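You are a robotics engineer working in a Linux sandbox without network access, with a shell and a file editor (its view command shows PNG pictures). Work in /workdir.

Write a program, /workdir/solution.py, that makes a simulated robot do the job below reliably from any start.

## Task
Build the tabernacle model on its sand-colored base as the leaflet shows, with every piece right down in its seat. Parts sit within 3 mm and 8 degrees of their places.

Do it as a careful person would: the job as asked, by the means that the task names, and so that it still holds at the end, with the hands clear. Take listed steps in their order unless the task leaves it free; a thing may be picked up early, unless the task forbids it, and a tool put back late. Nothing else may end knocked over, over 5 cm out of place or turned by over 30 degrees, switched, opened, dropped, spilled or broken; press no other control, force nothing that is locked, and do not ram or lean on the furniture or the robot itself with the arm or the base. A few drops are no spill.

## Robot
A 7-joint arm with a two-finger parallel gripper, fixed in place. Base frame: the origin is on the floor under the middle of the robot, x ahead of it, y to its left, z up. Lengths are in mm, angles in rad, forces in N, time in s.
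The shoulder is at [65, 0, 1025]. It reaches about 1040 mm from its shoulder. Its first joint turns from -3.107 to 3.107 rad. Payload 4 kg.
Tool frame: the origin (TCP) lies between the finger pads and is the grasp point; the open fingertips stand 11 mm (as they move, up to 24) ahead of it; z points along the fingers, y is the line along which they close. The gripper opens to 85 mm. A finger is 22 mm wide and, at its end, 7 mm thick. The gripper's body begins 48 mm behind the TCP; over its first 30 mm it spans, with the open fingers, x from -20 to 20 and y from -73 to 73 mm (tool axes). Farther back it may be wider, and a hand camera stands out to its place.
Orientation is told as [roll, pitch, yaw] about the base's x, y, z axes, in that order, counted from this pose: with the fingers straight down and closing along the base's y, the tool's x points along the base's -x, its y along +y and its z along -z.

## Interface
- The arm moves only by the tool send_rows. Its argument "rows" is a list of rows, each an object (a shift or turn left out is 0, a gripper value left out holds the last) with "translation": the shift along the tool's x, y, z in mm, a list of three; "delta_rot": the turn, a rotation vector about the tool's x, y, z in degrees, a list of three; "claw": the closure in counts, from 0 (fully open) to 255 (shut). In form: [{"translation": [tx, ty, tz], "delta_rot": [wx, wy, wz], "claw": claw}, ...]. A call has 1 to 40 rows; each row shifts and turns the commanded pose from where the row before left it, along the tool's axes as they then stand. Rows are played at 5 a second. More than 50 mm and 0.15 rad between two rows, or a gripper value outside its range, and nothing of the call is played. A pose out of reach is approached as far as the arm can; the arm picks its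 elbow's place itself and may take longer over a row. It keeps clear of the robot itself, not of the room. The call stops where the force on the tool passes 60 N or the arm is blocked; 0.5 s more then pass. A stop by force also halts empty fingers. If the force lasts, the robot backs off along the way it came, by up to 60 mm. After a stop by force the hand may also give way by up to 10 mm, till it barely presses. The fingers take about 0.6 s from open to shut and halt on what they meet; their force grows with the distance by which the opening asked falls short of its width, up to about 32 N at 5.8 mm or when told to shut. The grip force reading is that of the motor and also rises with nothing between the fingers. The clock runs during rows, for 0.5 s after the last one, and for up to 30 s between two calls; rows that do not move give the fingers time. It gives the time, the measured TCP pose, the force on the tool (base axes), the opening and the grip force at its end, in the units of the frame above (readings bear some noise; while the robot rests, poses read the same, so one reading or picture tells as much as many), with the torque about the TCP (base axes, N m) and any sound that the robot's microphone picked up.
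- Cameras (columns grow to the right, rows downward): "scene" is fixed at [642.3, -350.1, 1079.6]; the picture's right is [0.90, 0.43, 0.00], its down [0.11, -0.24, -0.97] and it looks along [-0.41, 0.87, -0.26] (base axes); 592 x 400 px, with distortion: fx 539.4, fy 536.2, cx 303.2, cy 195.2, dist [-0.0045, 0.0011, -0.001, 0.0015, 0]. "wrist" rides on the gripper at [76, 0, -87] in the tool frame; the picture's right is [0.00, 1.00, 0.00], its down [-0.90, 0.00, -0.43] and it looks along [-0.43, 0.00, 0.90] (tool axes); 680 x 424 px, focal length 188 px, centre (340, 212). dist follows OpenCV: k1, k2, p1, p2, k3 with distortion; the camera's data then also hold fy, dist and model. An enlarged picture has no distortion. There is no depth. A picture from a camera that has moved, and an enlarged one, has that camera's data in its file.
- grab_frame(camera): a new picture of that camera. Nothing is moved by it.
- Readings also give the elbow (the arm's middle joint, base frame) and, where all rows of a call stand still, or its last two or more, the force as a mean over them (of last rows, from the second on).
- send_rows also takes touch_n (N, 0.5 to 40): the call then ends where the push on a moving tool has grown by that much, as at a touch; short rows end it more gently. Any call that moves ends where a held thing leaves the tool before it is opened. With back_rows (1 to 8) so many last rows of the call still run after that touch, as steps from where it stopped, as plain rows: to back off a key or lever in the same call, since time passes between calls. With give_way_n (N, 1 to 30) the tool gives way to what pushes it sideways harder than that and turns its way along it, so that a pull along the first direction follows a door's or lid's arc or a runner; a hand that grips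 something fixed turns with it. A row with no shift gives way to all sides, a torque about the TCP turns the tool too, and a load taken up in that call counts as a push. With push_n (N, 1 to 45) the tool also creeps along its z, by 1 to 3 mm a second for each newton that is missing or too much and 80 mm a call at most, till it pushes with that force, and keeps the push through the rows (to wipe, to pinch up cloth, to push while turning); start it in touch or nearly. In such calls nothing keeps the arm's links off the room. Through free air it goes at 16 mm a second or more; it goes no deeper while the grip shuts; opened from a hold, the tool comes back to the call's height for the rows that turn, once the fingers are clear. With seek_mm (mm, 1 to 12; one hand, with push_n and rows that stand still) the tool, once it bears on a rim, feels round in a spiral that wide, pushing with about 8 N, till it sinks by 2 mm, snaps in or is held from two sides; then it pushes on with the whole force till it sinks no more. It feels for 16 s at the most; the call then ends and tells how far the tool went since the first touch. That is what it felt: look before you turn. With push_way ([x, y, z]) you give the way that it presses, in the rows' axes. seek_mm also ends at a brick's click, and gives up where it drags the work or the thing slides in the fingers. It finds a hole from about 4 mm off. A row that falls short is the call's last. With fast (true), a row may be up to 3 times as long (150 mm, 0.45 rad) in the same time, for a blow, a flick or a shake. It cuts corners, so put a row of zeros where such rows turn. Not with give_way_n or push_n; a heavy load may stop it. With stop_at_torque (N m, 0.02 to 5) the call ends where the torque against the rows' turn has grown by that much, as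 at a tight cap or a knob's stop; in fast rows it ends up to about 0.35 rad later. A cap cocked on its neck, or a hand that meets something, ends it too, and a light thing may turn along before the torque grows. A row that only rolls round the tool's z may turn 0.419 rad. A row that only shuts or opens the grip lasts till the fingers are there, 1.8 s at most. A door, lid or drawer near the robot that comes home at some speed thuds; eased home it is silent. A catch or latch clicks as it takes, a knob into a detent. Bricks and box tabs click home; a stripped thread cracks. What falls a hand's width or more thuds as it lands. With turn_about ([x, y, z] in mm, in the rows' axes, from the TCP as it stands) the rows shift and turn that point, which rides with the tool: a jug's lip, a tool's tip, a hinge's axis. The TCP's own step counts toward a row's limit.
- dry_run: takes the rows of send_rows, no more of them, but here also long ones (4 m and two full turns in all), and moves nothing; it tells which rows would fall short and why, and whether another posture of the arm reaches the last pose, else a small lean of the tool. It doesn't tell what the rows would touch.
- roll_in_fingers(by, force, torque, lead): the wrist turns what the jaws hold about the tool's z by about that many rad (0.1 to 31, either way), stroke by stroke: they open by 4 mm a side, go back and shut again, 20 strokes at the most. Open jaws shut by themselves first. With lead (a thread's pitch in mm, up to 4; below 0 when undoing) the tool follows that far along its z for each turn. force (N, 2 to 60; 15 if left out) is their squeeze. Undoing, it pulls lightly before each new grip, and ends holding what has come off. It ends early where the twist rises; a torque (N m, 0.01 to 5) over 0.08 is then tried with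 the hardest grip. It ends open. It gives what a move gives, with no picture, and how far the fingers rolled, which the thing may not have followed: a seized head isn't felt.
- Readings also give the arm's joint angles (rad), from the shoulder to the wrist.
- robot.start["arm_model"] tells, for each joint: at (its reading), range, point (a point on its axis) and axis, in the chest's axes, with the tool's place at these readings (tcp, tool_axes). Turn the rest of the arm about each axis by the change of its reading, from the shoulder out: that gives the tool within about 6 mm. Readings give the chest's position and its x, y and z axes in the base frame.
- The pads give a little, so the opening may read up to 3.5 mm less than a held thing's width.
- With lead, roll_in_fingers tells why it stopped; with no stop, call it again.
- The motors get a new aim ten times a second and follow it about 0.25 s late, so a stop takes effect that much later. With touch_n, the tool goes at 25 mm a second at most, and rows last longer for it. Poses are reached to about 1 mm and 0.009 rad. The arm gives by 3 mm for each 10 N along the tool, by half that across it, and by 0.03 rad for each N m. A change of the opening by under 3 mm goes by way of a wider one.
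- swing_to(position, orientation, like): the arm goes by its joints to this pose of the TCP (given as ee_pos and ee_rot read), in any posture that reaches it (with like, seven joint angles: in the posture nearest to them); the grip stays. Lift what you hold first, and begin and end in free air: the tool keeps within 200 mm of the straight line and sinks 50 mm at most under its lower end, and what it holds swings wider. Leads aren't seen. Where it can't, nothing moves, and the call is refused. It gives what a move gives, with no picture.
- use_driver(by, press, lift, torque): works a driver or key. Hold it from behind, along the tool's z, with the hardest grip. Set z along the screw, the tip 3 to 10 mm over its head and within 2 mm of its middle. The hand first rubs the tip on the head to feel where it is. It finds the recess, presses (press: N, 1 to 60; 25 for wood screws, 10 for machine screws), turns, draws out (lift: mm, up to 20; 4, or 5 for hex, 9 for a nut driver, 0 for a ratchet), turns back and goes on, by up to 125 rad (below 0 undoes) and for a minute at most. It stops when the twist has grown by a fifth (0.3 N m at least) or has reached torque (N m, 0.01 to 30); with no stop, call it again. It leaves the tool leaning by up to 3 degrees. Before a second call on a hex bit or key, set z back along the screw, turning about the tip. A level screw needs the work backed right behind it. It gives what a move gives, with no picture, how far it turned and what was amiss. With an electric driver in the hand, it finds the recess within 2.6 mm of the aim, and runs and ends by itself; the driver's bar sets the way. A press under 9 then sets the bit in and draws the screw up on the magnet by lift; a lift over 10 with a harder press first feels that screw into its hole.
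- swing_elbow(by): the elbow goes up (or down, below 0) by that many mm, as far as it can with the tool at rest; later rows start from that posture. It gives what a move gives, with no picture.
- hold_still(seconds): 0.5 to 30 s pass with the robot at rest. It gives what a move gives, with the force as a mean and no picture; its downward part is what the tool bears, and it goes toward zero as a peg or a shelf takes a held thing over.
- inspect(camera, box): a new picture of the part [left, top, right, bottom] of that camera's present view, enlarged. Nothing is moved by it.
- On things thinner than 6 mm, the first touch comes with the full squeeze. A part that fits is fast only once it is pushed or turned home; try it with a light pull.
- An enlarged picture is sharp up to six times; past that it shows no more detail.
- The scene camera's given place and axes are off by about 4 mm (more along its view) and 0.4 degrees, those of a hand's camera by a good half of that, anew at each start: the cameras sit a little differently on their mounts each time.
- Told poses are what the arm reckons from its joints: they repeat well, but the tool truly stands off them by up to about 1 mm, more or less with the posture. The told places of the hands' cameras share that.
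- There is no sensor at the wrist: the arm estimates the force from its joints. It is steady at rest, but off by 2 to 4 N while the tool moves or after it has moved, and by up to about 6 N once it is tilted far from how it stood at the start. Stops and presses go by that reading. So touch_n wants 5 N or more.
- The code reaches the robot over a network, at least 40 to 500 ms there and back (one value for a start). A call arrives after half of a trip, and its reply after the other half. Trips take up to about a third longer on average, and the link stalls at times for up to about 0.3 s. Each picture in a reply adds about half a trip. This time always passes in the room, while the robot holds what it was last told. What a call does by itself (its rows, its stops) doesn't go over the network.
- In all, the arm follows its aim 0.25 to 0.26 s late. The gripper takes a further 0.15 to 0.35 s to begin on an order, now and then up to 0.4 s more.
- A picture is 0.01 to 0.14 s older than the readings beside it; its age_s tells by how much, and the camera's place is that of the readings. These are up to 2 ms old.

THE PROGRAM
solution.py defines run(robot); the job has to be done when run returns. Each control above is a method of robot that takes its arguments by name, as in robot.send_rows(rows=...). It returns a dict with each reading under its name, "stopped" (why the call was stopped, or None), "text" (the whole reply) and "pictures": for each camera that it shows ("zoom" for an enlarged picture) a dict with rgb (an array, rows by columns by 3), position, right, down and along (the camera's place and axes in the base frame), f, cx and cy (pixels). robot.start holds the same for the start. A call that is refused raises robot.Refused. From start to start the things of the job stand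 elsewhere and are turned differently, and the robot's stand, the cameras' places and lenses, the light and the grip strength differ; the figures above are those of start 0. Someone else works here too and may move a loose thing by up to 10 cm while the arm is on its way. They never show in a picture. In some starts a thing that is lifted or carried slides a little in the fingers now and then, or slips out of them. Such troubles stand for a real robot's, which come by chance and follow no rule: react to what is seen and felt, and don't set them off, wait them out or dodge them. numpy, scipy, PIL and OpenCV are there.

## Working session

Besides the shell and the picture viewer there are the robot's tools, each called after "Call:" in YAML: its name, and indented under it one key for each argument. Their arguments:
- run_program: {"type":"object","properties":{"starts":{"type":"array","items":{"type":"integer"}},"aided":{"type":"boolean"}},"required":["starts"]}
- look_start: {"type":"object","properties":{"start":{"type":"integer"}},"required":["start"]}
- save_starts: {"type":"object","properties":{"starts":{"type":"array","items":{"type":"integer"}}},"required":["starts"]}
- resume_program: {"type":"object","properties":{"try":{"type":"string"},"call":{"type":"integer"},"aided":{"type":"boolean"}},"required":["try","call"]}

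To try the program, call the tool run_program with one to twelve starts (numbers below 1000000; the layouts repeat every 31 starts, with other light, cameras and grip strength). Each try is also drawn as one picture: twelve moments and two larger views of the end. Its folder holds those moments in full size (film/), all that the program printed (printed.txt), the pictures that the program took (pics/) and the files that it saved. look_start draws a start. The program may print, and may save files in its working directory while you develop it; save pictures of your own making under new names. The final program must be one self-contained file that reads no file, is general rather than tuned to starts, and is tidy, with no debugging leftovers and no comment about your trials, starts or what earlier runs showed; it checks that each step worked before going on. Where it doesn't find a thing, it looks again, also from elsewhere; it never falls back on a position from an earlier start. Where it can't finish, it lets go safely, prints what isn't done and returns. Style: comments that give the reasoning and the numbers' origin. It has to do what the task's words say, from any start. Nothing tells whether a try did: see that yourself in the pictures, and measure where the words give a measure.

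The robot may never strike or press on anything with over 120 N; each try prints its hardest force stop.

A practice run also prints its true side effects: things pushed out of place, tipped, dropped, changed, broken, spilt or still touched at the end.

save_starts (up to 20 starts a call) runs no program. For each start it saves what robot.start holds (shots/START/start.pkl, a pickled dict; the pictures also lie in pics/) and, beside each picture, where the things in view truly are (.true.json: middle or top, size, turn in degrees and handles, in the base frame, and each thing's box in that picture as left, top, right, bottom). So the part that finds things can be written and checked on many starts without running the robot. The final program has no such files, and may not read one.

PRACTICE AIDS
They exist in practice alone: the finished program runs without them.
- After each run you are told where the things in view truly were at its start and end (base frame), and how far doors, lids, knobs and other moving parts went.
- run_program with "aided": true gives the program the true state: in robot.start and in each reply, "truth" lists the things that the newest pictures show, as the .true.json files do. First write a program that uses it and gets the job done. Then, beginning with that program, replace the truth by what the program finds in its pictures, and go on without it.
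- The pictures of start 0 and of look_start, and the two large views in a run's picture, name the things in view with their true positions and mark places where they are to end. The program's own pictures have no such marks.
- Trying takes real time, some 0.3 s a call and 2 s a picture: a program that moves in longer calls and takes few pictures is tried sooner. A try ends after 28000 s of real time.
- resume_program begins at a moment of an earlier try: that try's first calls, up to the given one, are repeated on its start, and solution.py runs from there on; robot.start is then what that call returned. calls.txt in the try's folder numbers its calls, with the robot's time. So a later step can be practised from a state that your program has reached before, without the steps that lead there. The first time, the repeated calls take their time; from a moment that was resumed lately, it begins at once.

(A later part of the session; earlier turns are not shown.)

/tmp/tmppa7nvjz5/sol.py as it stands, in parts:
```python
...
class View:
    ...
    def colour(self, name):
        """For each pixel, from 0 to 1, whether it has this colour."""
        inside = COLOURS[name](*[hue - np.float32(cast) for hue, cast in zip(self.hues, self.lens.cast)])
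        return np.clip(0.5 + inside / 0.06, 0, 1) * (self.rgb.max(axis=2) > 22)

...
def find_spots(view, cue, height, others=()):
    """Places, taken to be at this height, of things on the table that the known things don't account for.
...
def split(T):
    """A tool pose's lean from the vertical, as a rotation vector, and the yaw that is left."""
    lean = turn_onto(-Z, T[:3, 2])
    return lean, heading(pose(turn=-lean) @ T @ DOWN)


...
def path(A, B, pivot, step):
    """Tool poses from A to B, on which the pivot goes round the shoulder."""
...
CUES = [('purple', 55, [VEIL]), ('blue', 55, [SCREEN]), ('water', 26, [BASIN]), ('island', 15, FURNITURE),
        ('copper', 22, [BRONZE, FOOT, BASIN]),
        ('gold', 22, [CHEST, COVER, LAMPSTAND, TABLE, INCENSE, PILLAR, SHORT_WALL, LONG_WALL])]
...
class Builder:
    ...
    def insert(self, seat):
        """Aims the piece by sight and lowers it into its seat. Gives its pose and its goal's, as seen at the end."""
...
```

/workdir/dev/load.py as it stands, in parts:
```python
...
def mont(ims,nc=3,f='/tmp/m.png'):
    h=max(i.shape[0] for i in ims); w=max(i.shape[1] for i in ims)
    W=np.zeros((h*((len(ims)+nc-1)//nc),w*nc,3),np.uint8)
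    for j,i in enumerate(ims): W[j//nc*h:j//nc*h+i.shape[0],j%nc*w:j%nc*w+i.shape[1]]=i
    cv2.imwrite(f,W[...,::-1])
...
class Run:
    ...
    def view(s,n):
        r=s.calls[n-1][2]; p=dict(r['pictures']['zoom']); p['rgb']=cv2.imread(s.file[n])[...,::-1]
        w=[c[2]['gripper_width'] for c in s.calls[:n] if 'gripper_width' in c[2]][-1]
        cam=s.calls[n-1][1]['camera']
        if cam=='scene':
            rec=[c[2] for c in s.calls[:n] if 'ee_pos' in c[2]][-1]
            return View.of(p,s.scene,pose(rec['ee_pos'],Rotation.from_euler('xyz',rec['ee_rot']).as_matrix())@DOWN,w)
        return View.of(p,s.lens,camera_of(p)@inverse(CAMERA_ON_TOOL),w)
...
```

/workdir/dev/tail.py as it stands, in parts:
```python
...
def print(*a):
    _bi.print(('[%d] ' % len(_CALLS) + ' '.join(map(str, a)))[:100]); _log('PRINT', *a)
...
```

```bash
cd /workdir && sed -n 331,610p src/c_vision.py; cat dev/jt.py dev/cases.py dev/sub.py dev/story.sh dev/lg.sh dev/load.py; ls tries 2>/dev/null | tail -30; ls
```

```text
BASE_REACHES = (3, 2.2, 1.5, 1, 0.7, 0.6)


def fit_base(view, T, reach, slack, riders=(), others=()):
    """Fits the base's rims and outline, from a pose that may be `reach` mm off.

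    riders are the pieces on it, as (shape, pose in its frame); they and the others hide parts of it.
    """
    def hiding(place):
        return [*others, *[(shape, place @ P) for shape, P in riders]]

    if reach:
        shifts = np.arange(-reach, reach + 1, 1.5)
        poses = nudges(T, T, (0, shifts), (1, shifts), (5, np.arange(-2, 3) * reach / 12))
        T = poses[edge_search(view, BASE, poses, hiding(T)).argmax()]
    return refine([view], BASE, T, slack, hiding(T), reaches=BASE_REACHES)


def calibrate(sightings, lens):
    """Finds how the camera sits on its mount from views of the base, which has to come out at one level place in all.

    sightings are (view, pose of the base as fitted in it). Gives the base's pose and the worst disagreement in mm.
    """
    marks = np.array(list(both(120, 50, 0)))[::2]
    seen = [(view.told, apply(inverse(view.camera) @ T, marks)) for view, T in sightings]
    first = sightings[0][1]

    def unpack(x):
        return pose(x[:3], x[3:6]), pose(first[:3, 3] + x[6:9], Z * (heading(first) + x[9]))

    def misses(x):
        mount, base = unpack(x)
        return np.array([apply(told @ mount, local) - apply(base, marks) for told, local in seen])

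    # The arm's poses are good to about 0.5 mm; the mount is stated as good to about 2.5 mm and 0.25 degrees.
    x = least_squares(lambda x: np.r_[misses(x).ravel() / (0.5 * np.sqrt(len(marks))), x[:3] / 2.5, x[3:6] / rad(0.25)],
                      np.zeros(10), x_scale=[1, 1, 1, .005, .005, .005, 1, 1, 1, .005]).x
    lens.mount, base = unpack(x)
    return base, norm(misses(x).mean(axis=1), axis=1).max()


def register(view, base):
    """Corrects a fixed camera's pose so that it shows the base where that is known to be; tells whether it does."""
    facing = pose(base[:3, 3], view.camera[:3, :3])
    shifts = np.arange(-22.0, 23)       # three times what 4 mm and 0.4 degrees come to at a metre
    poses = nudges(base, facing, (0, shifts), (1, shifts))
    fit = refine([view], BASE, poses[edge_search(view, BASE, poses).argmax()], (5, 5, 6, 0.4, 0.4, 0.4), (), facing,
                 BASE_REACHES)
    view.lens.mount = inverse(view.told) @ base @ inverse(fit.pose) @ view.camera
    return fit.support > 0.35


def learn_cast(view, lens):
    """Takes the colour cast from the table top, the only large blue-green thing."""
    a, b = view.hues
    table = (a < -0.03) & (a > -0.25) & (abs(b - TABLE_HUE[1]) < 0.12) & (view.rgb[..., 1] > 60)
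    if table.sum() > 3000:
        lens.cast = np.array([np.median(a[table]), np.median(b[table])]) - TABLE_HUE
        lens.brightness = np.median(view.rgb[..., 1][table])


def find_spots(view, cue, height, others=()):
    """Places, taken to be at this height, of things on the table that the known things don't account for.

    The cue is a colour, or 'island' for anything of a piece's size that has bare table all round it.
    """
    scale = view.f / (view.camera[2, 3] - height)
    table = np.float32(view.colour('table'))
    unknown = 1 - grown(view.draw([*view.hand, *others]), max(1, round(3 * scale)))
    if cue == 'island':
        _, _, stats, middles = cv2.connectedComponentsWithStats(np.uint8(table < 0.5))
        pixels = middles[(stats[:, 4] > 150 * scale ** 2) & (stats[:, 4] < 7000 * scale ** 2)]
    else:
        dense = cv2.GaussianBlur(np.float32(view.colour(cue) * unknown), (0, 0), 7 * scale)
        pixels = np.argwhere((dense == grown(dense, round(14 * scale))) & (dense > 0.07))[:, ::-1]
    beside_table = cv2.GaussianBlur(table, (0, 0), 35 * scale) > 0.08      # unlike the leaflet's pictures, or the floor
    return [view.at_height(uv, height) for uv in pixels if (unknown * beside_table)[round(uv[1]), round(uv[0])]]


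def rating(views, shape, fit, others):
    """From 0 to 1, how well a fit's edges and outline together agree with the pictures."""
    weight = 0.5 if shape.pitch else 1      # a wall's end faces mirror the room and seldom look golden
    return fit.support ** (1.5 - weight) * overlap(views, shape, fit.pose, others) ** weight


STANDING_SLACK = (2, 2, 0.3, 0.3, 0.3, 6)


def match(view, shape, seeds, reach, others=(), slack=STANDING_SLACK):
    """The best fit of a shape near the seed poses: its rating and its pose."""
    best = 0.0, seeds[0]
    starts = [T for score, T in slide_search(view, shape, seeds, reach, others)[:3] if score > 0.4]
    pitch = shape.pitch if tilt_of(seeds[0]) < 10 else 0
    if pitch and starts:            # an outline seen edge on tells little about the place along the length
        along = apply(inverse(starts[0]), seeds[0][:3, 3])[0]
        starts = [starts[0] @ pose(X * (along + x)) for x in np.arange(-reach, reach + 1, pitch / 3)]
    for T in starts:
        fit = refine([view], shape, T, slack, others, reaches=(3, 2, 1.3, 0.9, 0.7, 0.7))
        doubt = 0.004 * norm((fit.pose - seeds[0])[:2, 3]) if pitch else 0
        best = max(best, (rating([view], shape, fit, others) - doubt, fit.pose), key=lambda r: r[0])
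    return best


def upright_poses(kind, place):
    return [pose(place, Z * rad(yaw)) for yaw in (np.arange(0, 360 / kind.turns, 10) if kind.turns else [0])]


def simplest_fit(views, shape, expected, frame, accounts, others):
    """The best of several accounts of where a piece is. One camera tells distance poorly, so each has to earn its freedom.

    An account is (handicap, slack as for refine, nudges to search, how many of the best of those to refine).
    """
    best, top = None, -1
    for handicap, slack, axes, tries in accounts:
        if top > 0.92 - handicap:       # no picture rates higher
            break
        poses = nudges(expected, frame, *axes)
        ends = np.array([apply(T, shape.corners[[0, -1]]).ravel() for T in poses])
        starts = [0]
        for i in np.argsort(-sum(edge_search(view, shape, poses, others) for view in views))[:60]:
            if len(starts) < tries and norm(ends[starts] - ends[i], axis=1).min() > 3:
                starts.append(i)
        for i in starts:
            fit = refine(views, shape, poses[i], slack, others, frame, (2, 1.4, 1, 0.7, 0.6, 0.6), expected, drift=1)
            score = fit.support * np.sqrt(overlap(views, shape, fit.pose, others)) - handicap
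            if score > top:
                best, top = fit, score
    return best


def fit_held(views, shape, grip, others=()):
    """Where a piece sits in the fingers, starting from `grip`, its pose in the tool's frame. Gives a Fit in that frame.

    It sits as it did; or its weight has slid it down; or it has also turned on the pads, and shifted along them.
    """
    tool = views[0].tool
    pads = pose(apply(tool, Z * (fingertips(views[0].width) - 8)), Z * np.arctan2(-tool[0, 1], tool[1, 1]))
    slides = (2, np.arange(-21, 7, 1.5))
    knocks = [slides, (0, np.arange(-4.5, 5, 1.5)), (4, np.arange(-15, 16, 2.5))]
    accounts = [(0, (0.12, 0.3, 0.25, 0.2, 0.15, 0.3), [], 1),
                (0.02, (0.12, 0.3, 3, 0.2, 0.15, 0.3), [slides], 3),
                (0.05, (0.6, 0.4, 2.5, 0.3, 2, 0.3), knocks, 6)]
    fit = simplest_fit(views, shape, tool @ grip, pads, accounts, others)
    return replace(fit, pose=inverse(tool) @ fit.pose)


def fit_seated(view, shape, goal, others=()):
    """Where a piece is that should be at its goal: right down; or down but leaning; or caught higher up and askew."""
    leans = [(3, (-6, -3, 0, 3, 6)), (4, (-6, -3, 0, 3, 6))]
    askew = [(2, np.arange(2, 15, 2)), (3, np.arange(-15, 16, 5)), (4, np.arange(-15, 16, 5))]
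    return simplest_fit([view], shape, goal, goal,
                        [(0, (0.3, 0.3, 0.15, 0.5, 0.5, 1), [], 1), (0.04, (0.2, 0.2, 0.15, 3, 3, 1), leans, 3),
                         (0.12, (0.6, 0.6, 4, 5, 5, 2), askew, 6)], others)


def is_gone(view, shape, T, others):
    """Whether the picture shows mostly bare table or base where a piece should be."""
    area = view.draw([(shape, T)]) * (1 - view.draw([*view.hand, *others])) > 0
    return area.sum() > 30 and np.maximum(view.colour('table'), view.colour('sand'))[area].mean() > 0.55


def evidence(views, colour, points, others):
    """From -1 to 1, how far the pictures agree that a thing of this colour, not one of the others, is at each point."""
    votes = []
    for view in views:
        bare = np.maximum(view.colour('table'), view.colour('sand'))
        vote = np.where(view.draw([*view.hand, *others]), 0.3, np.maximum(view.likely(colour), 0.2) - 1.2 * bare)
        uv = view.pixels(points)
        votes.append(np.where(view.shows(uv), sample(np.float32(vote), uv), 0.3))
    return (np.min(votes, axis=0) + np.mean(votes, axis=0)) / 2


def likely_poses(views, shape, spot, table_z, others, walkers=3000):
    """Poses near a spot, any way up, that put a shape where the pictures have its colour; the best first.

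    Many poses start at random and climb by chance steps, through a volume of evidence that is less and less blurred.
    """
    cell, half = 2.0, round(shape.radius / 2 + 22)
    origin = np.array([*spot[:2] - half * cell, table_z - 3 * cell])
    grid = origin + cell * np.moveaxis(np.indices((2 * half, 2 * half, 64)), 0, -1)
    volume = evidence(views, shape.colour, grid.reshape(-1, 64, 3), others).reshape(grid.shape[:3])
    volume[grid[..., 2] < table_z - 1] = -1
    seeds = grid[volume > 0.5]
    if len(seeds) < 20:
        return []
    chance = np.random.default_rng(0)
    surface = chance.dirichlet(np.full(3, 0.5), 2000)[:, None] @ chance.choice(shape.points, (2000, 3))
    surface = surface[np.min([s.depth(surface[:, 0]) for s in shape.solids], axis=0) < 0, 0]
    marks = np.r_[chance.choice(surface, 40), chance.choice(shape.points, 60)] - shape.middle
    places, turns = chance.choice(seeds, walkers), Rotation.random(walkers, chance).as_matrix()

    def rate(field, places, turns):
        cells = np.rint((marks @ turns.transpose(0, 2, 1) + places[:, None] - origin) / cell).astype(int)
        return field.ravel()[np.ravel_multi_index(np.moveaxis(cells, -1, 0), field.shape, 'clip')].mean(axis=1)

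    for blur in (5, 2.5, 1):
        field = gaussian_filter(volume, blur / cell)
        scores = rate(field, places, turns)
        for _ in range(40):
            stride = blur * chance.exponential(size=(walkers, 1))
            tried = (places + stride * chance.normal(size=(walkers, 3)) / 2,
                     Rotation.from_rotvec(stride * chance.normal(size=(walkers, 3)) / shape.radius).as_matrix() @ turns)
            new = rate(field, *tried)
            better = new > scores
            places[better], turns[better], scores[better] = tried[0][better], tried[1][better], new[better]
    return [pose(places[i], turns[i]) @ pose(-shape.middle) for i in np.argsort(-scores)[:walkers // 3]]


def levelled(kind, T, limit):
    """T turned about the piece's middle onto the underside that is within `limit` degrees of level, if there is one."""
    downs = [like[:3, :3] @ down for down, _ in kind.undersides for like in kind.likenesses(T)]
    turn = turn_onto(min(downs, key=lambda down: down[2]), -Z)
    return turned_about(apply(T, kind.shape.middle), turn) @ T if norm(turn) < rad(limit) else None


def spun_level(kind, T):
    """For a round piece, the likeness whose y is level."""
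    if kind.turns or abs(T[2, 2]) > 0.999:
        return T
    return T @ pose(turn=Z * np.arctan2(-T[2, 1], -T[2, 0]))


def fit_anyhow(views, kind, spot, table_z, others):
    """The best account of a piece near a spot, any way up: its rating, its pose, and the shape that shows of it."""
    def fitted(shape, T, slack, handicap):
        frame = pose(apply(T, shape.middle))
        fit = refine(views, shape, T, slack, others, frame, (4, 3, 2, 1.4, 1, 0.7), drift=0.7)
        return np.sqrt(fit.support) * overlap(views, shape, fit.pose, others) - handicap, fit.pose, shape

    starts = []
    for T in likely_poses(views, kind.shape, spot, table_z, others):
        if len(starts) < 30 and all(
                norm(apply(T, kind.shape.middle) - apply(S, kind.shape.middle)) > 6 or
                norm(turn_between(S, kind.nearest_likeness(T, S))) > rad(20) for S in starts):
            starts.append(T)
    # A piece mostly comes to lie flat; one that leans on something has to be borne out better.
    accounts = sorted((fitted(kind.shape, T, (4, 4, 4, 10, 10, 10), 0.04) for T in starts), key=lambda a: -a[0])
    for _, T, _ in accounts[:6]:
        accounts.append(fitted(kind.shape, T, (4, 4, 4, 10, 10, 10), 0.04))
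        T = levelled(kind, spun_level(kind, accounts[-1][1]), 8)
        if T is not None:
            shapes = [kind.shape, kind.seated] if tilt_of(T) < 1 else [kind.shape]
            accounts += [fitted(shape, T, (3, 3, 3, 0.1, 0.1, 6), 0) for shape in shapes]
    score, T, shape = max(accounts, key=lambda a: a[0], default=(0, pose(), kind.shape))
    return score, spun_level(kind, T), shape


@dataclass
class Table:
    z: float
    rim: np.ndarray                 # the four lines round its top, as far as that was seen
    clutter: np.ndarray = None      # points on whatever else stands on it; their heights are guessed

    def inset(self, points):
        """How far points lie from its edge."""
        return -(points[..., :2] @ self.rim[:, :2].T + self.rim[:, 2]).max(axis=-1)


def map_table(view, known, table_z):
    """Maps the table from a wide picture. The broader an unknown thing on it, the taller it is taken to be."""
    cell = 8.0
    ground = view.at_height(view.centre, table_z) + \
        cell * np.dstack([*np.meshgrid(*[np.arange(-90, 91)] * 2), np.zeros((181, 181))])
    uv = view.pixels(ground)
    bare = (sample(np.float32(view.colour('table')), uv) > 0.3) & view.shows(uv)
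    explained = sample(np.float32(grown(view.draw([*view.hand, *known]), 5)), uv) > 0
    solid = cv2.morphologyEx(np.uint8(bare), cv2.MORPH_OPEN, np.ones((4, 4), np.uint8))
    if solid.sum() < 100:
        raise Trouble("the table isn't in sight")
    on_top = np.concatenate([ground[solid > 0], *[apply(T, shape.corners) for shape, T in known]])
    table = Table(table_z, ConvexHull(cv2.boxPoints(cv2.minAreaRect(np.float32(on_top[:, :2])))).equations)
    taken = (table.inset(ground) > 2 * cell) & view.shows(uv) & ~bare & ~explained
    taken = cv2.morphologyEx(np.uint8(taken), cv2.MORPH_OPEN, np.ones((2, 2), np.uint8))
    height = 45 + 1.5 * cell * cv2.distanceTransform(taken, cv2.DIST_L2, 3)
    table.clutter = np.concatenate([(ground + share * height[..., None] * Z)[taken > 0] for share in (0.4, 0.7, 1)])
    return table
from load import *
def tool_of(rec): return pose(rec['ee_pos'],Rotation.from_euler('xyz',rec['ee_rot']).as_matrix())@DOWN
if __name__=='__main__':
  for a in sys.argv[1:]:
    name,lo,hi=a.split(':'); r=Run(name); print(name)
    for n in range(int(lo),int(hi)+1):
        c=r.calls[n-1]
        if c[0]=='inspect': continue
        T=tool_of(c[2]); print(n,c[0][:4],len(c[1].get('rows',[])),T[:3,3].round(),'sl%.0f'%slant_of(T),'q',np.array(c[2]['joint angles']),'model',np.array(wrist_joints(T)),'elb z',round(c[2]['elbow'][2]),(c[2]['stopped'] or '')[:30])
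from state import *
import os
def anyrec(r,n): return [a for a in seq(r.dir+'/any.seq') if a[0]==n][0]
def others_of(rec):
    out=[]
    for name,_,T in rec[4]:
        k=KINDS[name]; up=tilt_of(T)<2
        sh=k.seated if up and abs(T[2,3]-748)<1.5 or (up and k in (COVER,BASIN,VEIL,SCREEN) and T[2,3]>760) else k.laid_out if up and abs(T[2,3]-740-k.rest)<1.5 else k.shape
        out.append((sh,T))
    return out
def views_of(r,n):
    ns=[i for i in sorted(r.file) if n-7<i<=n]; return [r.view(i) for i in ns[-4:]]
def make(name,n):
    r=Run(name); b=state(name); rec=anyrec(r,n); k=KINDS[rec[1]]; oth=others_of(rec); V=views_of(r,n)
    sc,T,sh=fit_anyhow(V,k,rec[2],rec[3],oth)
    H={id(WALL_RACK):'WALL_RACK',id(PILLAR_RACK):'PILLAR_RACK',id(BASIN_BLOCK):'BASIN_BLOCK'}
    def nm(s):
        for kk in KINDS.values():
            for a in ('shape','seated','laid_out'):
                if getattr(kk,a) is s: return kk.name,a
    d=dict(kind=k.name,T=T,score=sc,others=[(*nm(s),P) for s,P in oth],holders=[(H[id(s)],P) for s,P in b.holders.items()],base=b.base,table=(b.table.z,b.table.rim,b.table.clutter))
    os.makedirs('/workdir/dev/cases',exist_ok=True); pickle.dump(d,open('/workdir/dev/cases/%s_%d.pkl'%(name,n),'wb')); return d
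def case(name,n):
    f='/workdir/dev/cases/%s_%d.pkl'%(name,n); d=pickle.load(open(f,'rb')) if os.path.exists(f) else make(name,n)
    k=KINDS[d['kind']]; things=[(BASE,d['base'])]+[(getattr(sol,s),P) for s,P in d['holders']]+[(getattr(KINDS[a],b),P) for a,b,P in d['others']]
    seats=[s for s in leaflet_order() if s.kind is k]
    seat=[s for s in seats if all(norm(P[:3,3]-apply(d['base'],s.place))>3 for _,P in things[1:])][0]
    return k,d['T'],d['base']@seat.pose,Surroundings(things,Table(*d['table']),[])
CASES=[('018_start1',451),('018_start3',2448),('018_start5',386),('018_start5',684),('018_start5',729),('018_start6',393),('018_start6',1053),('018_start13',395),('018_start13',525),('018_start14',283),('018_start15',2153),('018_start15',2806)]
if __name__=='__main__':
    ims=[]
    for name,n in CASES:
        k,T,g,a=case(name,n); r=Run(name); v=views_of(r,n)[0]
        im=overlay(v,[(k.shape,T)]); ims.append(label(cv2.resize(im,(408,254),interpolation=cv2.INTER_AREA),'%s %d'%(name,n)))
        print(name,n,k.name,six(T),'r %.0f'%norm(T[:2,3]-SHOULDER[:2]),'inset %.0f'%a.table.inset(T[:3,3]),flush=True)
    mont(ims,3)
def sub(p,*pairs):
    p='/workdir/'+p; s=open(p).read()
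    for a,b in pairs:
        assert s.count(a)==1,(p,s.count(a),a); s=s.replace(a,b)
    open(p,'w').write(s)
def between(p,a,b,new):
    p='/workdir/'+p; s=open(p).read(); i=s.index(a); j=s.index(b,i) if b else len(s)
    open(p,'w').write(s[:i]+new+s[j:])
#!/bin/bash
# story.sh run from to : recovery events only, repeats folded
awk -v a=${2:-0} -v b=${3:-99999} '{n=substr($1,2)+0; if (n>=a && n<=b) print}' /workdir/runs/$1/log.txt | grep -E "INJECT|PRINT|ANYHOW|STAGE|PLAN.*None|REFUSED|${4:-XXXX}" | sed 's/  */ /g; s/\[ /[/g; s/ \]/]/g; s/ spot.*//; s/\(\.[0-9]\)[0-9]\]/\1]/g' | grep -v "injected drop" | awk '{k=$0; gsub(/[-0-9. ]+/,"",k); c[k]++; if ($2=="INJECT") delete c; if (c[k]<=3) print}' | cut -c1-150
#!/bin/bash
# lg.sh run from to
awk -v a=$2 -v b=$3 '{n=substr($1,2)+0; if (n>=a && n<=b) print}' /workdir/runs/$1/log.txt | sed 's/send_rows/sr/; s/the force on the tool changed.*/touch/; s/  */ /g; s/\[ /[/g; s/ \]/]/g; s/ t[0-9]\.[0-9]$//' | grep -v "${4:-XXXX}" | cut -c1-150
import glob,pickle,time,sys,json
src=''.join(open(f).read() for f in sorted(glob.glob('/workdir/src/[a-y]_*.py')))
import tempfile; _d=tempfile.mkdtemp(); open(_d+'/sol.py','w').write(src); sys.path.insert(0,_d)
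import sol
from sol import *
np.set_printoptions(suppress=True,precision=2,linewidth=170)
def overlay(view,things,others=(),k=1,col=(255,0,0),im=None):
    if im is None: im=cv2.resize(view.rgb.clip(0,255).astype(np.uint8),None,fx=k,fy=k,interpolation=cv2.INTER_CUBIC)
    for sh,T in things:
        p=view.edges(sh,T,others)[0]
        for u in view.pixels(apply(T,p)): 
            u=(u+.5)*k-.5; cv2.circle(im,(int(round(u[0])),int(round(u[1]))),0 if k<2 else 1,col,-1)
    return im
def mont(ims,nc=3,f='/tmp/m.png'):
    h=max(i.shape[0] for i in ims); w=max(i.shape[1] for i in ims)
    W=np.zeros((h*((len(ims)+nc-1)//nc),w*nc,3),np.uint8)
    for j,i in enumerate(ims): W[j//nc*h:j//nc*h+i.shape[0],j%nc*w:j%nc*w+i.shape[1]]=i
    cv2.imwrite(f,W[...,::-1])
def label(im,t):
    im=np.ascontiguousarray(im); cv2.putText(im,t,(3,14),0,.45,(0,0,0),3); cv2.putText(im,t,(3,14),0,.45,(255,255,255),1); return im
def six(T): return np.r_[T[:3,3],np.degrees(cv2.Rodrigues(T[:3,:3].copy())[0].ravel())]
import re
def seq(f):
    f=open(f,'rb'); out=[]
    while True:
        try: out.append(pickle.load(f))
        except Exception: return out
class Run:
    def __init__(s,name):
        s.dir=glob.glob('/workdir/runs/'+name)[0]
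        s.calls=seq(s.dir+'/calls.seq') if glob.glob(s.dir+'/calls.seq') else pickle.load(open(s.dir+'/calls.pkl','rb'))[1]
        files=sorted(glob.glob(s.dir+'/pics/*_zoom.png'),key=lambda f:int(f.split('/')[-1].split('_')[0]))
        idx=[i+1 for i,c in enumerate(s.calls) if c[0]=='inspect']
        s.file=dict(zip(idx,files)); s.log=open(s.dir+'/log.txt').read()
        v=[float(x) for x in re.findall(r'-?\d+\.?\d*(?:e-?\d+)?',re.search(r'CAL (.*)',s.log).group(1))]
        s.lens=Lens(pose(v[:3],rad(v[3:6])),np.array(v[13:15])); s.base=pose(v[6:9],rad(v[9:12]))
        m=re.search(r'SCENE (.*)',s.log)
        if m:
            u=[float(x) for x in re.findall(r'-?\d+\.?\d*(?:e-?\d+)?',m.group(1))]; s.scene=Lens(pose(u[:3],rad(u[3:6])),np.array(u[6:8]),u[8])
        if len(v)>15: s.lens.brightness=v[15]
        else: learn_cast(s.view(min(s.file)),s.lens)
    def view(s,n):
        r=s.calls[n-1][2]; p=dict(r['pictures']['zoom']); p['rgb']=cv2.imread(s.file[n])[...,::-1]
        w=[c[2]['gripper_width'] for c in s.calls[:n] if 'gripper_width' in c[2]][-1]
        cam=s.calls[n-1][1]['camera']
        if cam=='scene':
            rec=[c[2] for c in s.calls[:n] if 'ee_pos' in c[2]][-1]
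            return View.of(p,s.scene,pose(rec['ee_pos'],Rotation.from_euler('xyz',rec['ee_rot']).as_matrix())@DOWN,w)
        return View.of(p,s.lens,camera_of(p)@inverse(CAMERA_ON_TOOL),w)
    def truth(s,n,name):
        for k in range(n,0,-1):
            t=s.calls[k-1][2].get('truth')
            if t: return [x for x in t if x['name']==name]
def true_pose(t,shape):
    return pose(np.array(t['centre'])-Z*shape.high[2]/2,Z*rad(t['yaw']))
def dec(x,view):
    if isinstance(x,str) and x=='@view': return view
    if isinstance(x,str) and x.startswith('@'): return eval(x[1:],sol.__dict__)
    if isinstance(x,list): return [dec(y,view) for y in x]
    return x
def vis(r,fn,pick=lambda n,a,o:True):
    last=None
    for n,f,a,o in pickle.load(open(r.dir+'/vis.pkl','rb')):
        if f==fn and pick(n,a,o):
            if last is None or last[0]!=n: last=n,r.view(n)
            yield n,dec(a,last[1]),o
__pycache__
dev
pics
runs
shots
solution.py
src
start0
```

```bash
cd /workdir && cat dev/t_tilt2.py; cat dev/state.py; cat dev/t_regrasp.py; python3 -c "
import pickle,glob
import numpy as np
M=pickle.load(open(glob.glob('/workdir/shots/*/start.pkl')[0],'rb'))['arm_model']
for k,v in M.items(): print(k,np.round(v,3).tolist() if not isinstance(v,str) else v)
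"; ls runs | tail -30; df -h /workdir | tail -1
```

```text
from t_tilt import *
def last_joint(T):
    az=azimuth(T[:3,3]); up=wrapped(np.pi+split(T)[1]-az); w=apply(pose(turn=-Z*az),wrist_centre(T))
    return up,up-np.arctan2(w[1],max(w[0]-280,60))
MODE=0
def turning(A,B,pivot):
    (la,ya),(lb,yb)=split(A),split(B)
    swing=wrapped(azimuth(B[:3,3])-azimuth(A[:3,3])); turn=swing+last_joint(B)[0]-last_joint(A)[0]
    if MODE==0: return lambda s: pose(turn=(1-s)*la+s*lb)@pointing(ya+s*turn),turn,norm(lb-la)
    k=np.cumsum([0,norm(la),abs(turn),norm(lb)])+np.arange(4)*1e-6; k/=k[-1]
    return lambda s: pose(turn=np.interp(s,k,[1,0,0,0])*la+np.interp(s,k,[0,0,0,1])*lb)@pointing(ya+np.interp(s,k,[0,0,1,1])*turn),abs(turn)+norm(la)+norm(lb),0
sol.turning=turning
piv=Z*20
def rnd(sl):
    while True:
        r,a=rng.uniform(400,680),rng.uniform(.2,1.5); p=np.array([60+r*np.cos(a),r*np.sin(a),765]); d=rng.uniform(0,6.3)
        T=pose(p,np.array([np.cos(d),np.sin(d),0])*rad(sl))@pointing(rng.uniform(0,6.3))@pose(-piv)
        if 290<norm(wrist_centre(T))<727 and wrist_joints(T)[0]<1.85 and max(map(abs,last_joint(T)))<2.65: return T
cases=[(rnd(a),rnd(b)) for a,b in [(45,45),(30,60),(60,30),(45,45)]*25]
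for MODE in (0,1):
    out=[]
    for A,B in cases:
        H=viewpoint(np.array([420,420,740.]),380); A1=shifted(A,Z*100); A2=shifted(A,Z*30); B2=shifted(B,Z*30); B1=shifted(B,Z*100)
        q=clean(H); Q1=go(q,path(H,A1,piv,40)+path(A1,A,piv,20)); Q2=go(Q1[-1],path(A,A2,piv,20)+path(A2,B2,piv,15)+path(B2,B,piv,20)); Q3=go(Q2[-1],path(B,B1,piv,30)+path(B1,H,piv,40))
        Q=np.r_[Q1,Q2,Q3]; out.append((margin(Q).min(),min(fk(q)[1][3][2] for q in Q[::4]),abs(Q3[-1][4]),abs(Q1[-1][6]-last_joint(A)[1]),abs(Q2[-1][6]-last_joint(B)[1]),margin(Q).argmin()+1))
    out=np.array(out); print(MODE,'limit hits',(out[:,0]<.02).sum(),out[out[:,0]<.02,5]); print(np.percentile(out[:,:5],[0,5,25,50,75,95,100],axis=0).T)
from load import *
KINDS={s.kind.name:s.kind for s in leaflet_order()}
def state(name,upto=0):
    r=Run(name)
    class R: start={}
    b=Builder(R()); b.base=r.base; first=None
    for m in re.finditer(r'\[(\d+)\] FOUND (.*?) \[(.*?)\] (\S+)',r.log.split('PLAN')[0]):
        k=KINDS[m.group(2)]; b.add(Piece(k,pose([float(x) for x in m.group(3).split()],Z*rad(float(m.group(4)))),k.laid_out)); first=first or int(m.group(1))
    n=max(i for i in r.file if i<first and r.calls[i-1][1]['box'][2]-r.calls[i-1][1]['box'][0]>670)
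    b.table=map_table(r.view(n),b.things(),b.table_z)
    for s in b.seats[:upto]: do(b,s)
    return b
def do(b,s):
    p=min((p for p in b.loose if p.kind is s.kind),key=lambda p:norm(p.pose[:2,3]-SHOULDER[:2])); b.loose.remove(p); b.seated[s]=s.pose
def relief_image(b,routes=(),pts=()):
    around=b.surroundings(); r=Relief(around,b.base[:3,3],0); im=cv2.applyColorMap((r.heights*2.5).clip(0,255).astype(np.uint8),cv2.COLORMAP_VIRIDIS)[...,::-1].copy()
    g=r.origin+r.cell*np.moveaxis(np.indices(r.heights.shape),0,-1); im[around.table.inset(g)<0]=30
    im=cv2.resize(im,None,fx=2,fy=2,interpolation=0)
    px=lambda q:tuple(int(x) for x in (2*(q[:2]-r.origin)/r.cell)[::-1])
    for p in routes:
        for q in p: cv2.circle(im,px(q),1,(255,int(np.clip(255-3*(q[2]-b.table_z-19),0,255)),0),-1)
    for q in pts: cv2.circle(im,px(q),6,(255,255,255),1)
    return im[200:800,200:800][::-1,::-1]
from state import *
name=sys.argv[1]; rng=np.random.default_rng(1); done=set()
for i,s in enumerate(leaflet_order()):
    k=s.kind
    if k.name in done or k is SCREEN: continue
    done.add(k.name); b=state(name,i); s=b.seats[i]; p=min((p for p in b.loose if p.kind is k),key=lambda p:norm(p.pose[:2,3]-SHOULDER[:2])); b.loose.remove(p)
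    around=b.surroundings(); place=next(free_places(b.base[:3,3],around,1))
    t=time.time(); n=len(holds_of(k)); print(k.name,n,'holds t%.1f'%(time.time()-t),len(list(stages_for(k,b.base[:3,3],around))),'stages',[(d.round(1).tolist(),round(a)) for d,a in k.undersides],flush=True)
    down=[d for d,a in k.undersides if d[2]>-.99][0]
    T=pose(turn=Z*rng.uniform(0,6.3))@pose(turn=turn_onto(down,-Z))@pose(-k.shape.middle); T=shifted(T,(*place,740-lowest([(k.shape,T)])+(1 if k.shape.pitch else 0)))
    for m in range(4):
        if plan_transfer(k,T,b.goal(s),around): print('   direct'); break
        t=time.time(); pl=plan_regrasp(k,T,b.goal(s),around)
        if pl is None: print('   none t%.0f'%(time.time()-t)); break
        g=pl.grip; print('   cost %.1f w%g slants %.0f %.0f'%(pl.cost,g.width,*[180-tilt_of(g.tool_for(P)) for P in (pl.start,pl.goal)]),'up',pl.start[2,:3],pl.goal[2,:3],'gcost %.1f t%.0f'%(g.cost,time.time()-t),flush=True); T=pl.goal
at [1.606, 0.37, -0.243, 1.478, 0.091, 1.304, 1.284]
range [[-3.054, 3.054], [-2.199, 2.199], [-3.054, 3.054], [0.035, 2.531], [-3.054, 3.054], [-2.042, 2.042], [-3.054, 3.054]]
point [[60.0, 0.0, -128.4], [65.4, 0.2, 0.0], [69.1, 76.5, 196.1], [60.3, 150.9, 392.8], [-2.6, 342.1, 338.5], [-31.7, 440.1, 310.6], [-31.8, 440.2, 143.2]]
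axis [[0.0, 0.0, 1.0], [-0.999, -0.035, 0.0], [0.013, -0.362, -0.932], [-0.962, -0.258, 0.087], [0.272, -0.926, 0.263], [-0.959, -0.282, -0.0], [-0.0, -0.0, 1.0]]
011_start2
011_start3
011_start4
011_start6
011_start7
012_start0
013_start0
013_start1
013_start10
013_start11
013_start2
013_start4
013_start5
013_start7
013_start8
013_start9
014_start1
015_start9
016_start0
017_start11
017_start7
017_start9
018_start1
018_start12
018_start13
018_start14
018_start15
018_start3
018_start5
018_start6
/dev/vda        252G  5.5G   76G   7% /Traceback (most recent call last):
  File "<string>", line 5, in <module>
    for k,v in M.items(): print(k,np.round(v,3).tolist() if not isinstance(v,str) else v)
                                  ~~~~~~~~^^^^^
    return _wrapfunc(a, 'round', decimals=decimals, out=out)
    return _wrapit(obj, method, *args, **kwds)
    result = getattr(arr, method)(*args, **kwds)
numpy._core._exceptions._UFuncOutputCastingError: Cannot cast ufunc 'multiply' output from dtype('float64') to dtype('bool') with casting rule 'same_kind'
```

```bash
cd /workdir && cat dev/t_tilt.py; cd dev; timeout 500 python3 t_tilt2.py; python3 -c "
import pickle,glob
import numpy as np
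S=pickle.load(open(glob.glob('/workdir/shots/*/start.pkl')[0],'rb'))
print(S.keys()); M=S['arm_model']
for k,v in M.items(): print(k,str(v)[:200])
print(S['chest position'],S['chest axes'])
"
```

```text
from iksim import *
W=np.ones(7); rng=np.random.default_rng(0)
def go(q,poses):
    Q=[]
    for T in poses: q=step(q,T,W,0,q); Q.append(q)
    return np.array(Q)
def clean(T):
    w=wrist_centre(T); az=np.arctan2(w[1],w[0]); q=np.array([az,.7,0,1.4,0,1.,wrist_joints(T)[1]])
    for i in range(8): q=step(q,T,W,0,q); q[2]*=.3
    return step(q,T,W,0,q,4)
def margin(Q): return np.minimum(Q-RG[:,0],RG[:,1]-Q).min(axis=0)
if __name__=='__main__':
  for r in (420,520,680):
   for slant in (30,45,60):
    print('r',r,'slant',slant)
    for d in range(0,181,30):   # direction in which the fingers point; 0 = away from the robot
        p=np.array([60+r*.7,r*.714,760]); az=azimuth(p); lean=np.array([np.sin(az+rad(d)),-np.cos(az+rad(d)),0])*rad(slant)
        piv=Z*20; A=pose(p+Z*110)@pointing(az-np.pi)@pose(-piv); B=pose(p+Z*110,lean)@pointing(az-np.pi)@pose(-piv); C=shifted(B,-Z*110)
        q0=clean(A); Q=go(q0,path(A,B,piv,40)+path(B,C,piv,20)); back=go(Q[-1],path(C,shifted(C,Z*40),piv,20)+path(shifted(C,Z*40),shifted(A,-Z*70),piv,20))[-1]
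        print('  ',d,'q',Q[-1]-np.r_[az,0,0,0,0,0,0],'model',np.array(wrist_joints(C)),'w%.0f'%norm(wrist_centre(C)),'marg %.2f j%d'%(margin(Q)[:6].min(),margin(Q)[:6].argmin()+1),'elb %.0f'%fk(Q[-1])[1][3][2],'back',back[[2,4]])
0 limit hits 9 [5. 7. 6. 7. 7. 7. 5. 6. 7.]
[[   0.      0.      0.15    0.29    0.47    0.62    0.63]
 [ 919.35 1079.29 1127.29 1176.79 1222.71 1257.47 1282.06]
 [   0.      0.01    0.05    0.18    0.53    2.8     3.05]
 [   0.      0.02    0.1     0.2     0.38    0.95    2.02]
 [   0.      0.02    0.16    0.35    0.86    2.35    3.3 ]]
1 limit hits 6 [5. 7. 1. 3. 6. 7.]
[[   0.      0.      0.17    0.33    0.52    0.63    0.63]
 [1030.47 1098.29 1143.82 1188.2  1226.11 1267.93 1285.33]
 [   0.      0.01    0.05    0.11    0.19    2.22    2.77]
 [   0.      0.01    0.09    0.18    0.35    0.93    2.21]
 [   0.01    0.03    0.17    0.34    0.64    1.6     2.51]]
dict_keys(['stopped', 'text', 'time', 'ee_pos', 'ee_rot', 'force', 'ft_torque', 'gripper_width', 'grasp_force', 'joint angles', 'elbow', 'chest position', 'chest axes', 'pictures', 'arm_model'])
at [1.6057, 0.37018, -0.24347, 1.47794, 0.09076, 1.30411, 1.28421]
range [[-3.05433, 3.05433], [-2.19911, 2.19911], [-3.05433, 3.05433], [0.03491, 2.53073], [-3.05433, 3.05433], [-2.04204, 2.04204], [-3.05433, 3.05433]]
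point [[60.0, 0.0, -128.4], [65.4, 0.2, 0.0], [69.1, 76.5, 196.1], [60.3, 150.9, 392.8], [-2.6, 342.1, 338.5], [-31.7, 440.1, 310.6], [-31.8, 440.2, 143.2]]
axis [[0.0, 0.0, 1.0], [-0.9994, -0.0349, 0.0], [0.0126, -0.3616, -0.9323], [-0.9621, -0.2585, 0.0872], [0.2725, -0.9255, 0.2632], [-0.9593, -0.2825, -0.0003], [-0.0001, -0.0005, 1.0]]
slides [False, False, False, False, False, False, False]
tcp [-31.8, 440.2, 1.1]
tool_axes [[-1.0, 0.0001, -0.0001], [0.0001, 1.0, 0.0005], [0.0001, 0.0005, -1.0]]
[0.1, -0.0, 1025.0] [[1.0, 0.0, 0.0], [0.0, 1.0, 0.0], [0.0, 0.0, 1.0]]
```

```bash
cd /workdir/dev && ./lg.sh 018_start15 15 60 "  sr\| sr " | grep -E "FOUND|CAL|PLAN" | head -30; cat > /tmp/t.py <<'E'
import sys; sys.path.insert(0,'/workdir/dev')
from load import *
r=Run('018_start15')
wides=[i for i in sorted(r.file) if r.calls[i-1][1]['camera']=='wrist' and r.calls[i-1][1]['box'][2]-r.calls[i-1][1]['box'][0]>670][:5]
print(wides)
v=r.view(wides[1]); print(r.lens.cast,r.lens.brightness)
for cue,h,_ in CUES: print(cue,[s.round().tolist() for s in find_spots(v,cue,740+h)][:8])
im=cv2.resize(v.rgb.clip(0,255).astype(np.uint8),None,fx=1.5,fy=1.5)
m=np.dstack([v.colour('purple'),v.colour('table'),v.colour('blue')])*255
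mont([im,cv2.resize(m.astype(np.uint8),None,fx=1.5,fy=1.5)],1)
print([(t['name'],t['centre']) for t in r.calls[wides[1]-1][2].get('truth',[]) if 'veil' in t['name'] or 'screen' in t['name']])
E
python3 /tmp/t.py
```

```text
[16] FOUND laver basin [503.33 205.67 744.08] -1.3
[17] FOUND ark cover [371.98 408.37 739.99] 136.6
[18] FOUND bread table [360.68 335.04 739.91] 162.5
[19] FOUND bronze altar [490.14 287.72 739.69] 35.8
[20] FOUND lampstand [359.56 278.69 740.05] 138.5
[21] FOUND ark chest [240.07 388.49 739.82] 92.6
[22] FOUND laver foot [606.78 242.76 740.06] 0.0
[23] FOUND incense altar [518.52 145.53 739.94] 49.1
[24] FOUND pillar [317.3 640.93 746.12] -0.2
[25] FOUND pillar [623.3 313.24 746.09] 4.0
[26] FOUND pillar [658.26 339.7 746.1] -6.2
[27] FOUND pillar [693.22 366.01 746.08] -6.3
[28] FOUND short wall [289.41 667.13 745.99] 135.2
[43] FOUND door screen [138.53 522.32 745.78] 134.2
[45] FOUND long wall [228.47 609.72 745.85] 134.6
[58] PLAN ark chest cost 0.1 w22 tilt 0 slide 0 lean 0.0/0.0 t0.1 rt269 [240.07 388.49 739.82]
[3, 15, 36, 42, 47]
[0.03 0.04] 142.89246
purple []
blue []
water [[503.0, 205.0, 766.0]]
island [[607.0, 243.0, 755.0], [373.0, 409.0, 755.0], [491.0, 284.0, 755.0], [503.0, 210.0, 755.0], [359.0, 333.0, 755.0], [239.0, 388.0, 755.0], [355.0, 268.0, 755.0], [519.0, 141.0, 755.0]]
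copper [[734.0, 396.0, 762.0], [701.0, 368.0, 762.0], [689.0, 365.0, 762.0], [275.0, 694.0, 762.0], [309.0, 660.0, 762.0], [909.0, 133.0, 762.0], [655.0, 341.0, 762.0], [878.0, 157.0, 762.0]]
gold [[766.0, 379.0, 762.0], [742.0, 388.0, 762.0], [687.0, 399.0, 762.0], [721.0, 351.0, 762.0], [702.0, 362.0, 762.0], [243.0, 715.0, 762.0], [272.0, 687.0, 762.0], [300.0, 658.0, 762.0]]
[('veil', [108.0, 492.0, 776.0]), ('door screen', [138.0, 521.0, 776.0])]
```

View /tmp/m.png

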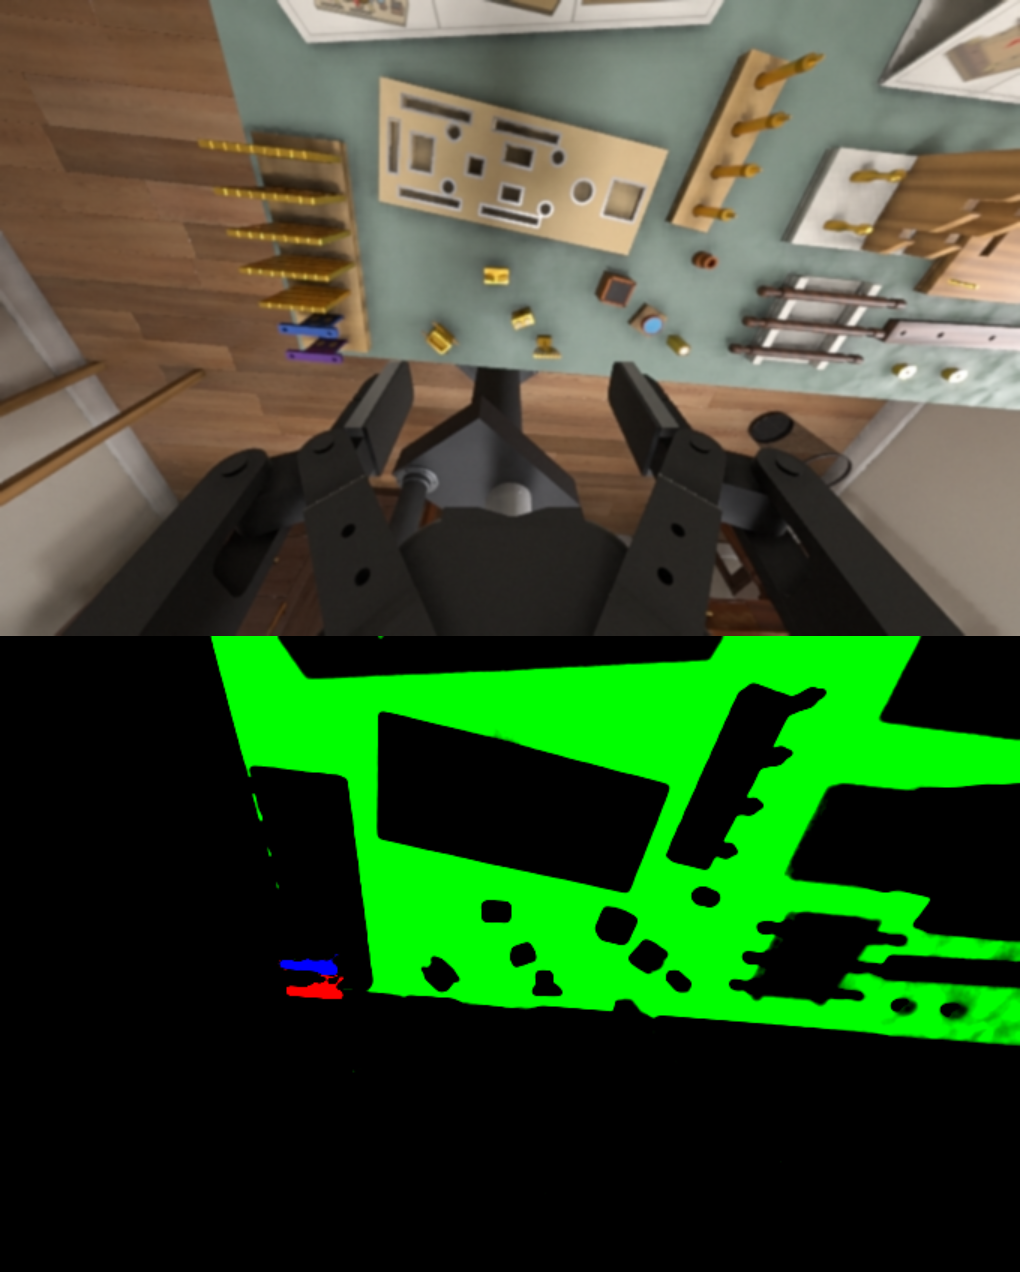

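```bash
cd /workdir/dev && cat > /tmp/t.py <<'E'
import glob,re,collections
import numpy as np
acc=collections.defaultdict(list); rej=collections.defaultdict(list)
for f in sorted(glob.glob('/workdir/runs/01[3-8]*/log.txt')):
    L=open(f).read().split('PLAN')[0].split('\n'); ms=[]
    for l in L:
        m=re.search(r'match (.*?) (\d\.\d\d) \[\s*(\S+)\s+(\S+)',l)
        if m: ms.append((m.group(1),float(m.group(2)),float(m.group(3)),float(m.group(4))))
        m=re.search(r'FOUND (.*?) \[\s*(\S+)\s+(\S+)',l)
        if m:
            c=[x for x in ms if x[0]==m.group(1) and abs(x[2]-float(m.group(2)))<.02]
            if c: acc[m.group(1)].append(c[-1][1]); ms.remove(c[-1])
    for x in ms: rej[x[0]].append(x[1])
for k in acc: print(k,'acc',sorted(acc[k])[:8],'med',np.median(acc[k]),'| rej',sorted(rej[k])[-8:])
E
python3 /tmp/t.py; python3 - <<'E'
import sys; sys.path.insert(0,'/workdir/dev')
from load import *
r=Run('018_start15')
for n in (15,16,17,18): print(r.calls[n-1][1],{k:np.round(v,3).tolist() for k,v in r.calls[n-1][2]['pictures']['zoom'].items() if k in('f','cx','cy','along')},cv2.imread(r.file[n]).shape)
E
```

```text
veil acc [0.65, 0.69, 0.69, 0.7, 0.7, 0.71, 0.71, 0.72] med 0.725 | rej [0.32]
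door screen acc [0.56, 0.61, 0.64, 0.64, 0.65, 0.66, 0.66, 0.67] med 0.69 | rej []
laver basin acc [0.52, 0.6, 0.6, 0.66, 0.68, 0.69, 0.7, 0.72] med 0.77 | rej []
incense altar acc [0.6, 0.68, 0.71, 0.72, 0.72, 0.72, 0.73, 0.74] med 0.74 | rej [0.45, 0.45, 0.46, 0.46, 0.46, 0.47, 0.47, 0.48]
lampstand acc [0.57, 0.66, 0.68, 0.69, 0.69, 0.71, 0.72, 0.73] med 0.75 | rej [0.44, 0.44, 0.46, 0.47, 0.47, 0.47, 0.47, 0.49]
laver foot acc [0.62, 0.67, 0.67, 0.68, 0.68, 0.69, 0.69, 0.69] med 0.71 | rej [0.33, 0.33, 0.34, 0.36, 0.38]
bread table acc [0.67, 0.69, 0.7, 0.7, 0.7, 0.71, 0.71, 0.72] med 0.74 | rej [0.34, 0.35, 0.36, 0.38, 0.39, 0.39, 0.4, 0.4]
ark cover acc [0.69, 0.7, 0.75, 0.76, 0.76, 0.76, 0.76, 0.77] med 0.77 | rej [0.48, 0.48, 0.48, 0.48, 0.5, 0.56, 0.57, 0.58]
ark chest acc [0.73, 0.73, 0.73, 0.74, 0.75, 0.75, 0.75, 0.75] med 0.78 | rej [0.31, 0.32, 0.32]
bronze altar acc [0.53, 0.65, 0.67, 0.68, 0.68, 0.69, 0.7, 0.7] med 0.73 | rej [0.32, 0.65]
pillar acc [0.52, 0.55, 0.62, 0.7, 0.7, 0.71, 0.71, 0.72] med 0.79 | rej [0.36, 0.37, 0.37, 0.38, 0.39, 0.4, 0.45, 0.46]
long wall acc [0.52, 0.77, 0.79, 0.83, 0.85] med 0.79 | rej [0.37, 0.38, 0.38, 0.38, 0.39, 0.39, 0.43, 0.55]
short wall acc [0.59, 0.84] med 0.715 | rej [0.42, 0.42, 0.47, 0.47, 0.51, 0.52, 0.54, 0.56]
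{'camera': 'wrist', 'box': [0, 0, 680, 424]} {'along': [-0.276, -0.33, -0.903], 'f': 187.8, 'cx': 340.0, 'cy': 212.0} (424, 680, 3)
{'camera': 'wrist', 'box': [352, 164, 522, 270]} {'along': [-0.276, -0.33, -0.903], 'f': 751.0, 'cx': -48.0, 'cy': 192.0} (424, 680, 3)
{'camera': 'wrist', 'box': [245, 130, 415, 236]} {'along': [-0.276, -0.33, -0.903], 'f': 751.0, 'cx': 380.0, 'cy': 328.0} (424, 680, 3)
{'camera': 'wrist', 'box': [264, 159, 434, 265]} {'along': [-0.276, -0.329, -0.903], 'f': 751.0, 'cx': 304.0, 'cy': 212.0} (424, 680, 3)
```

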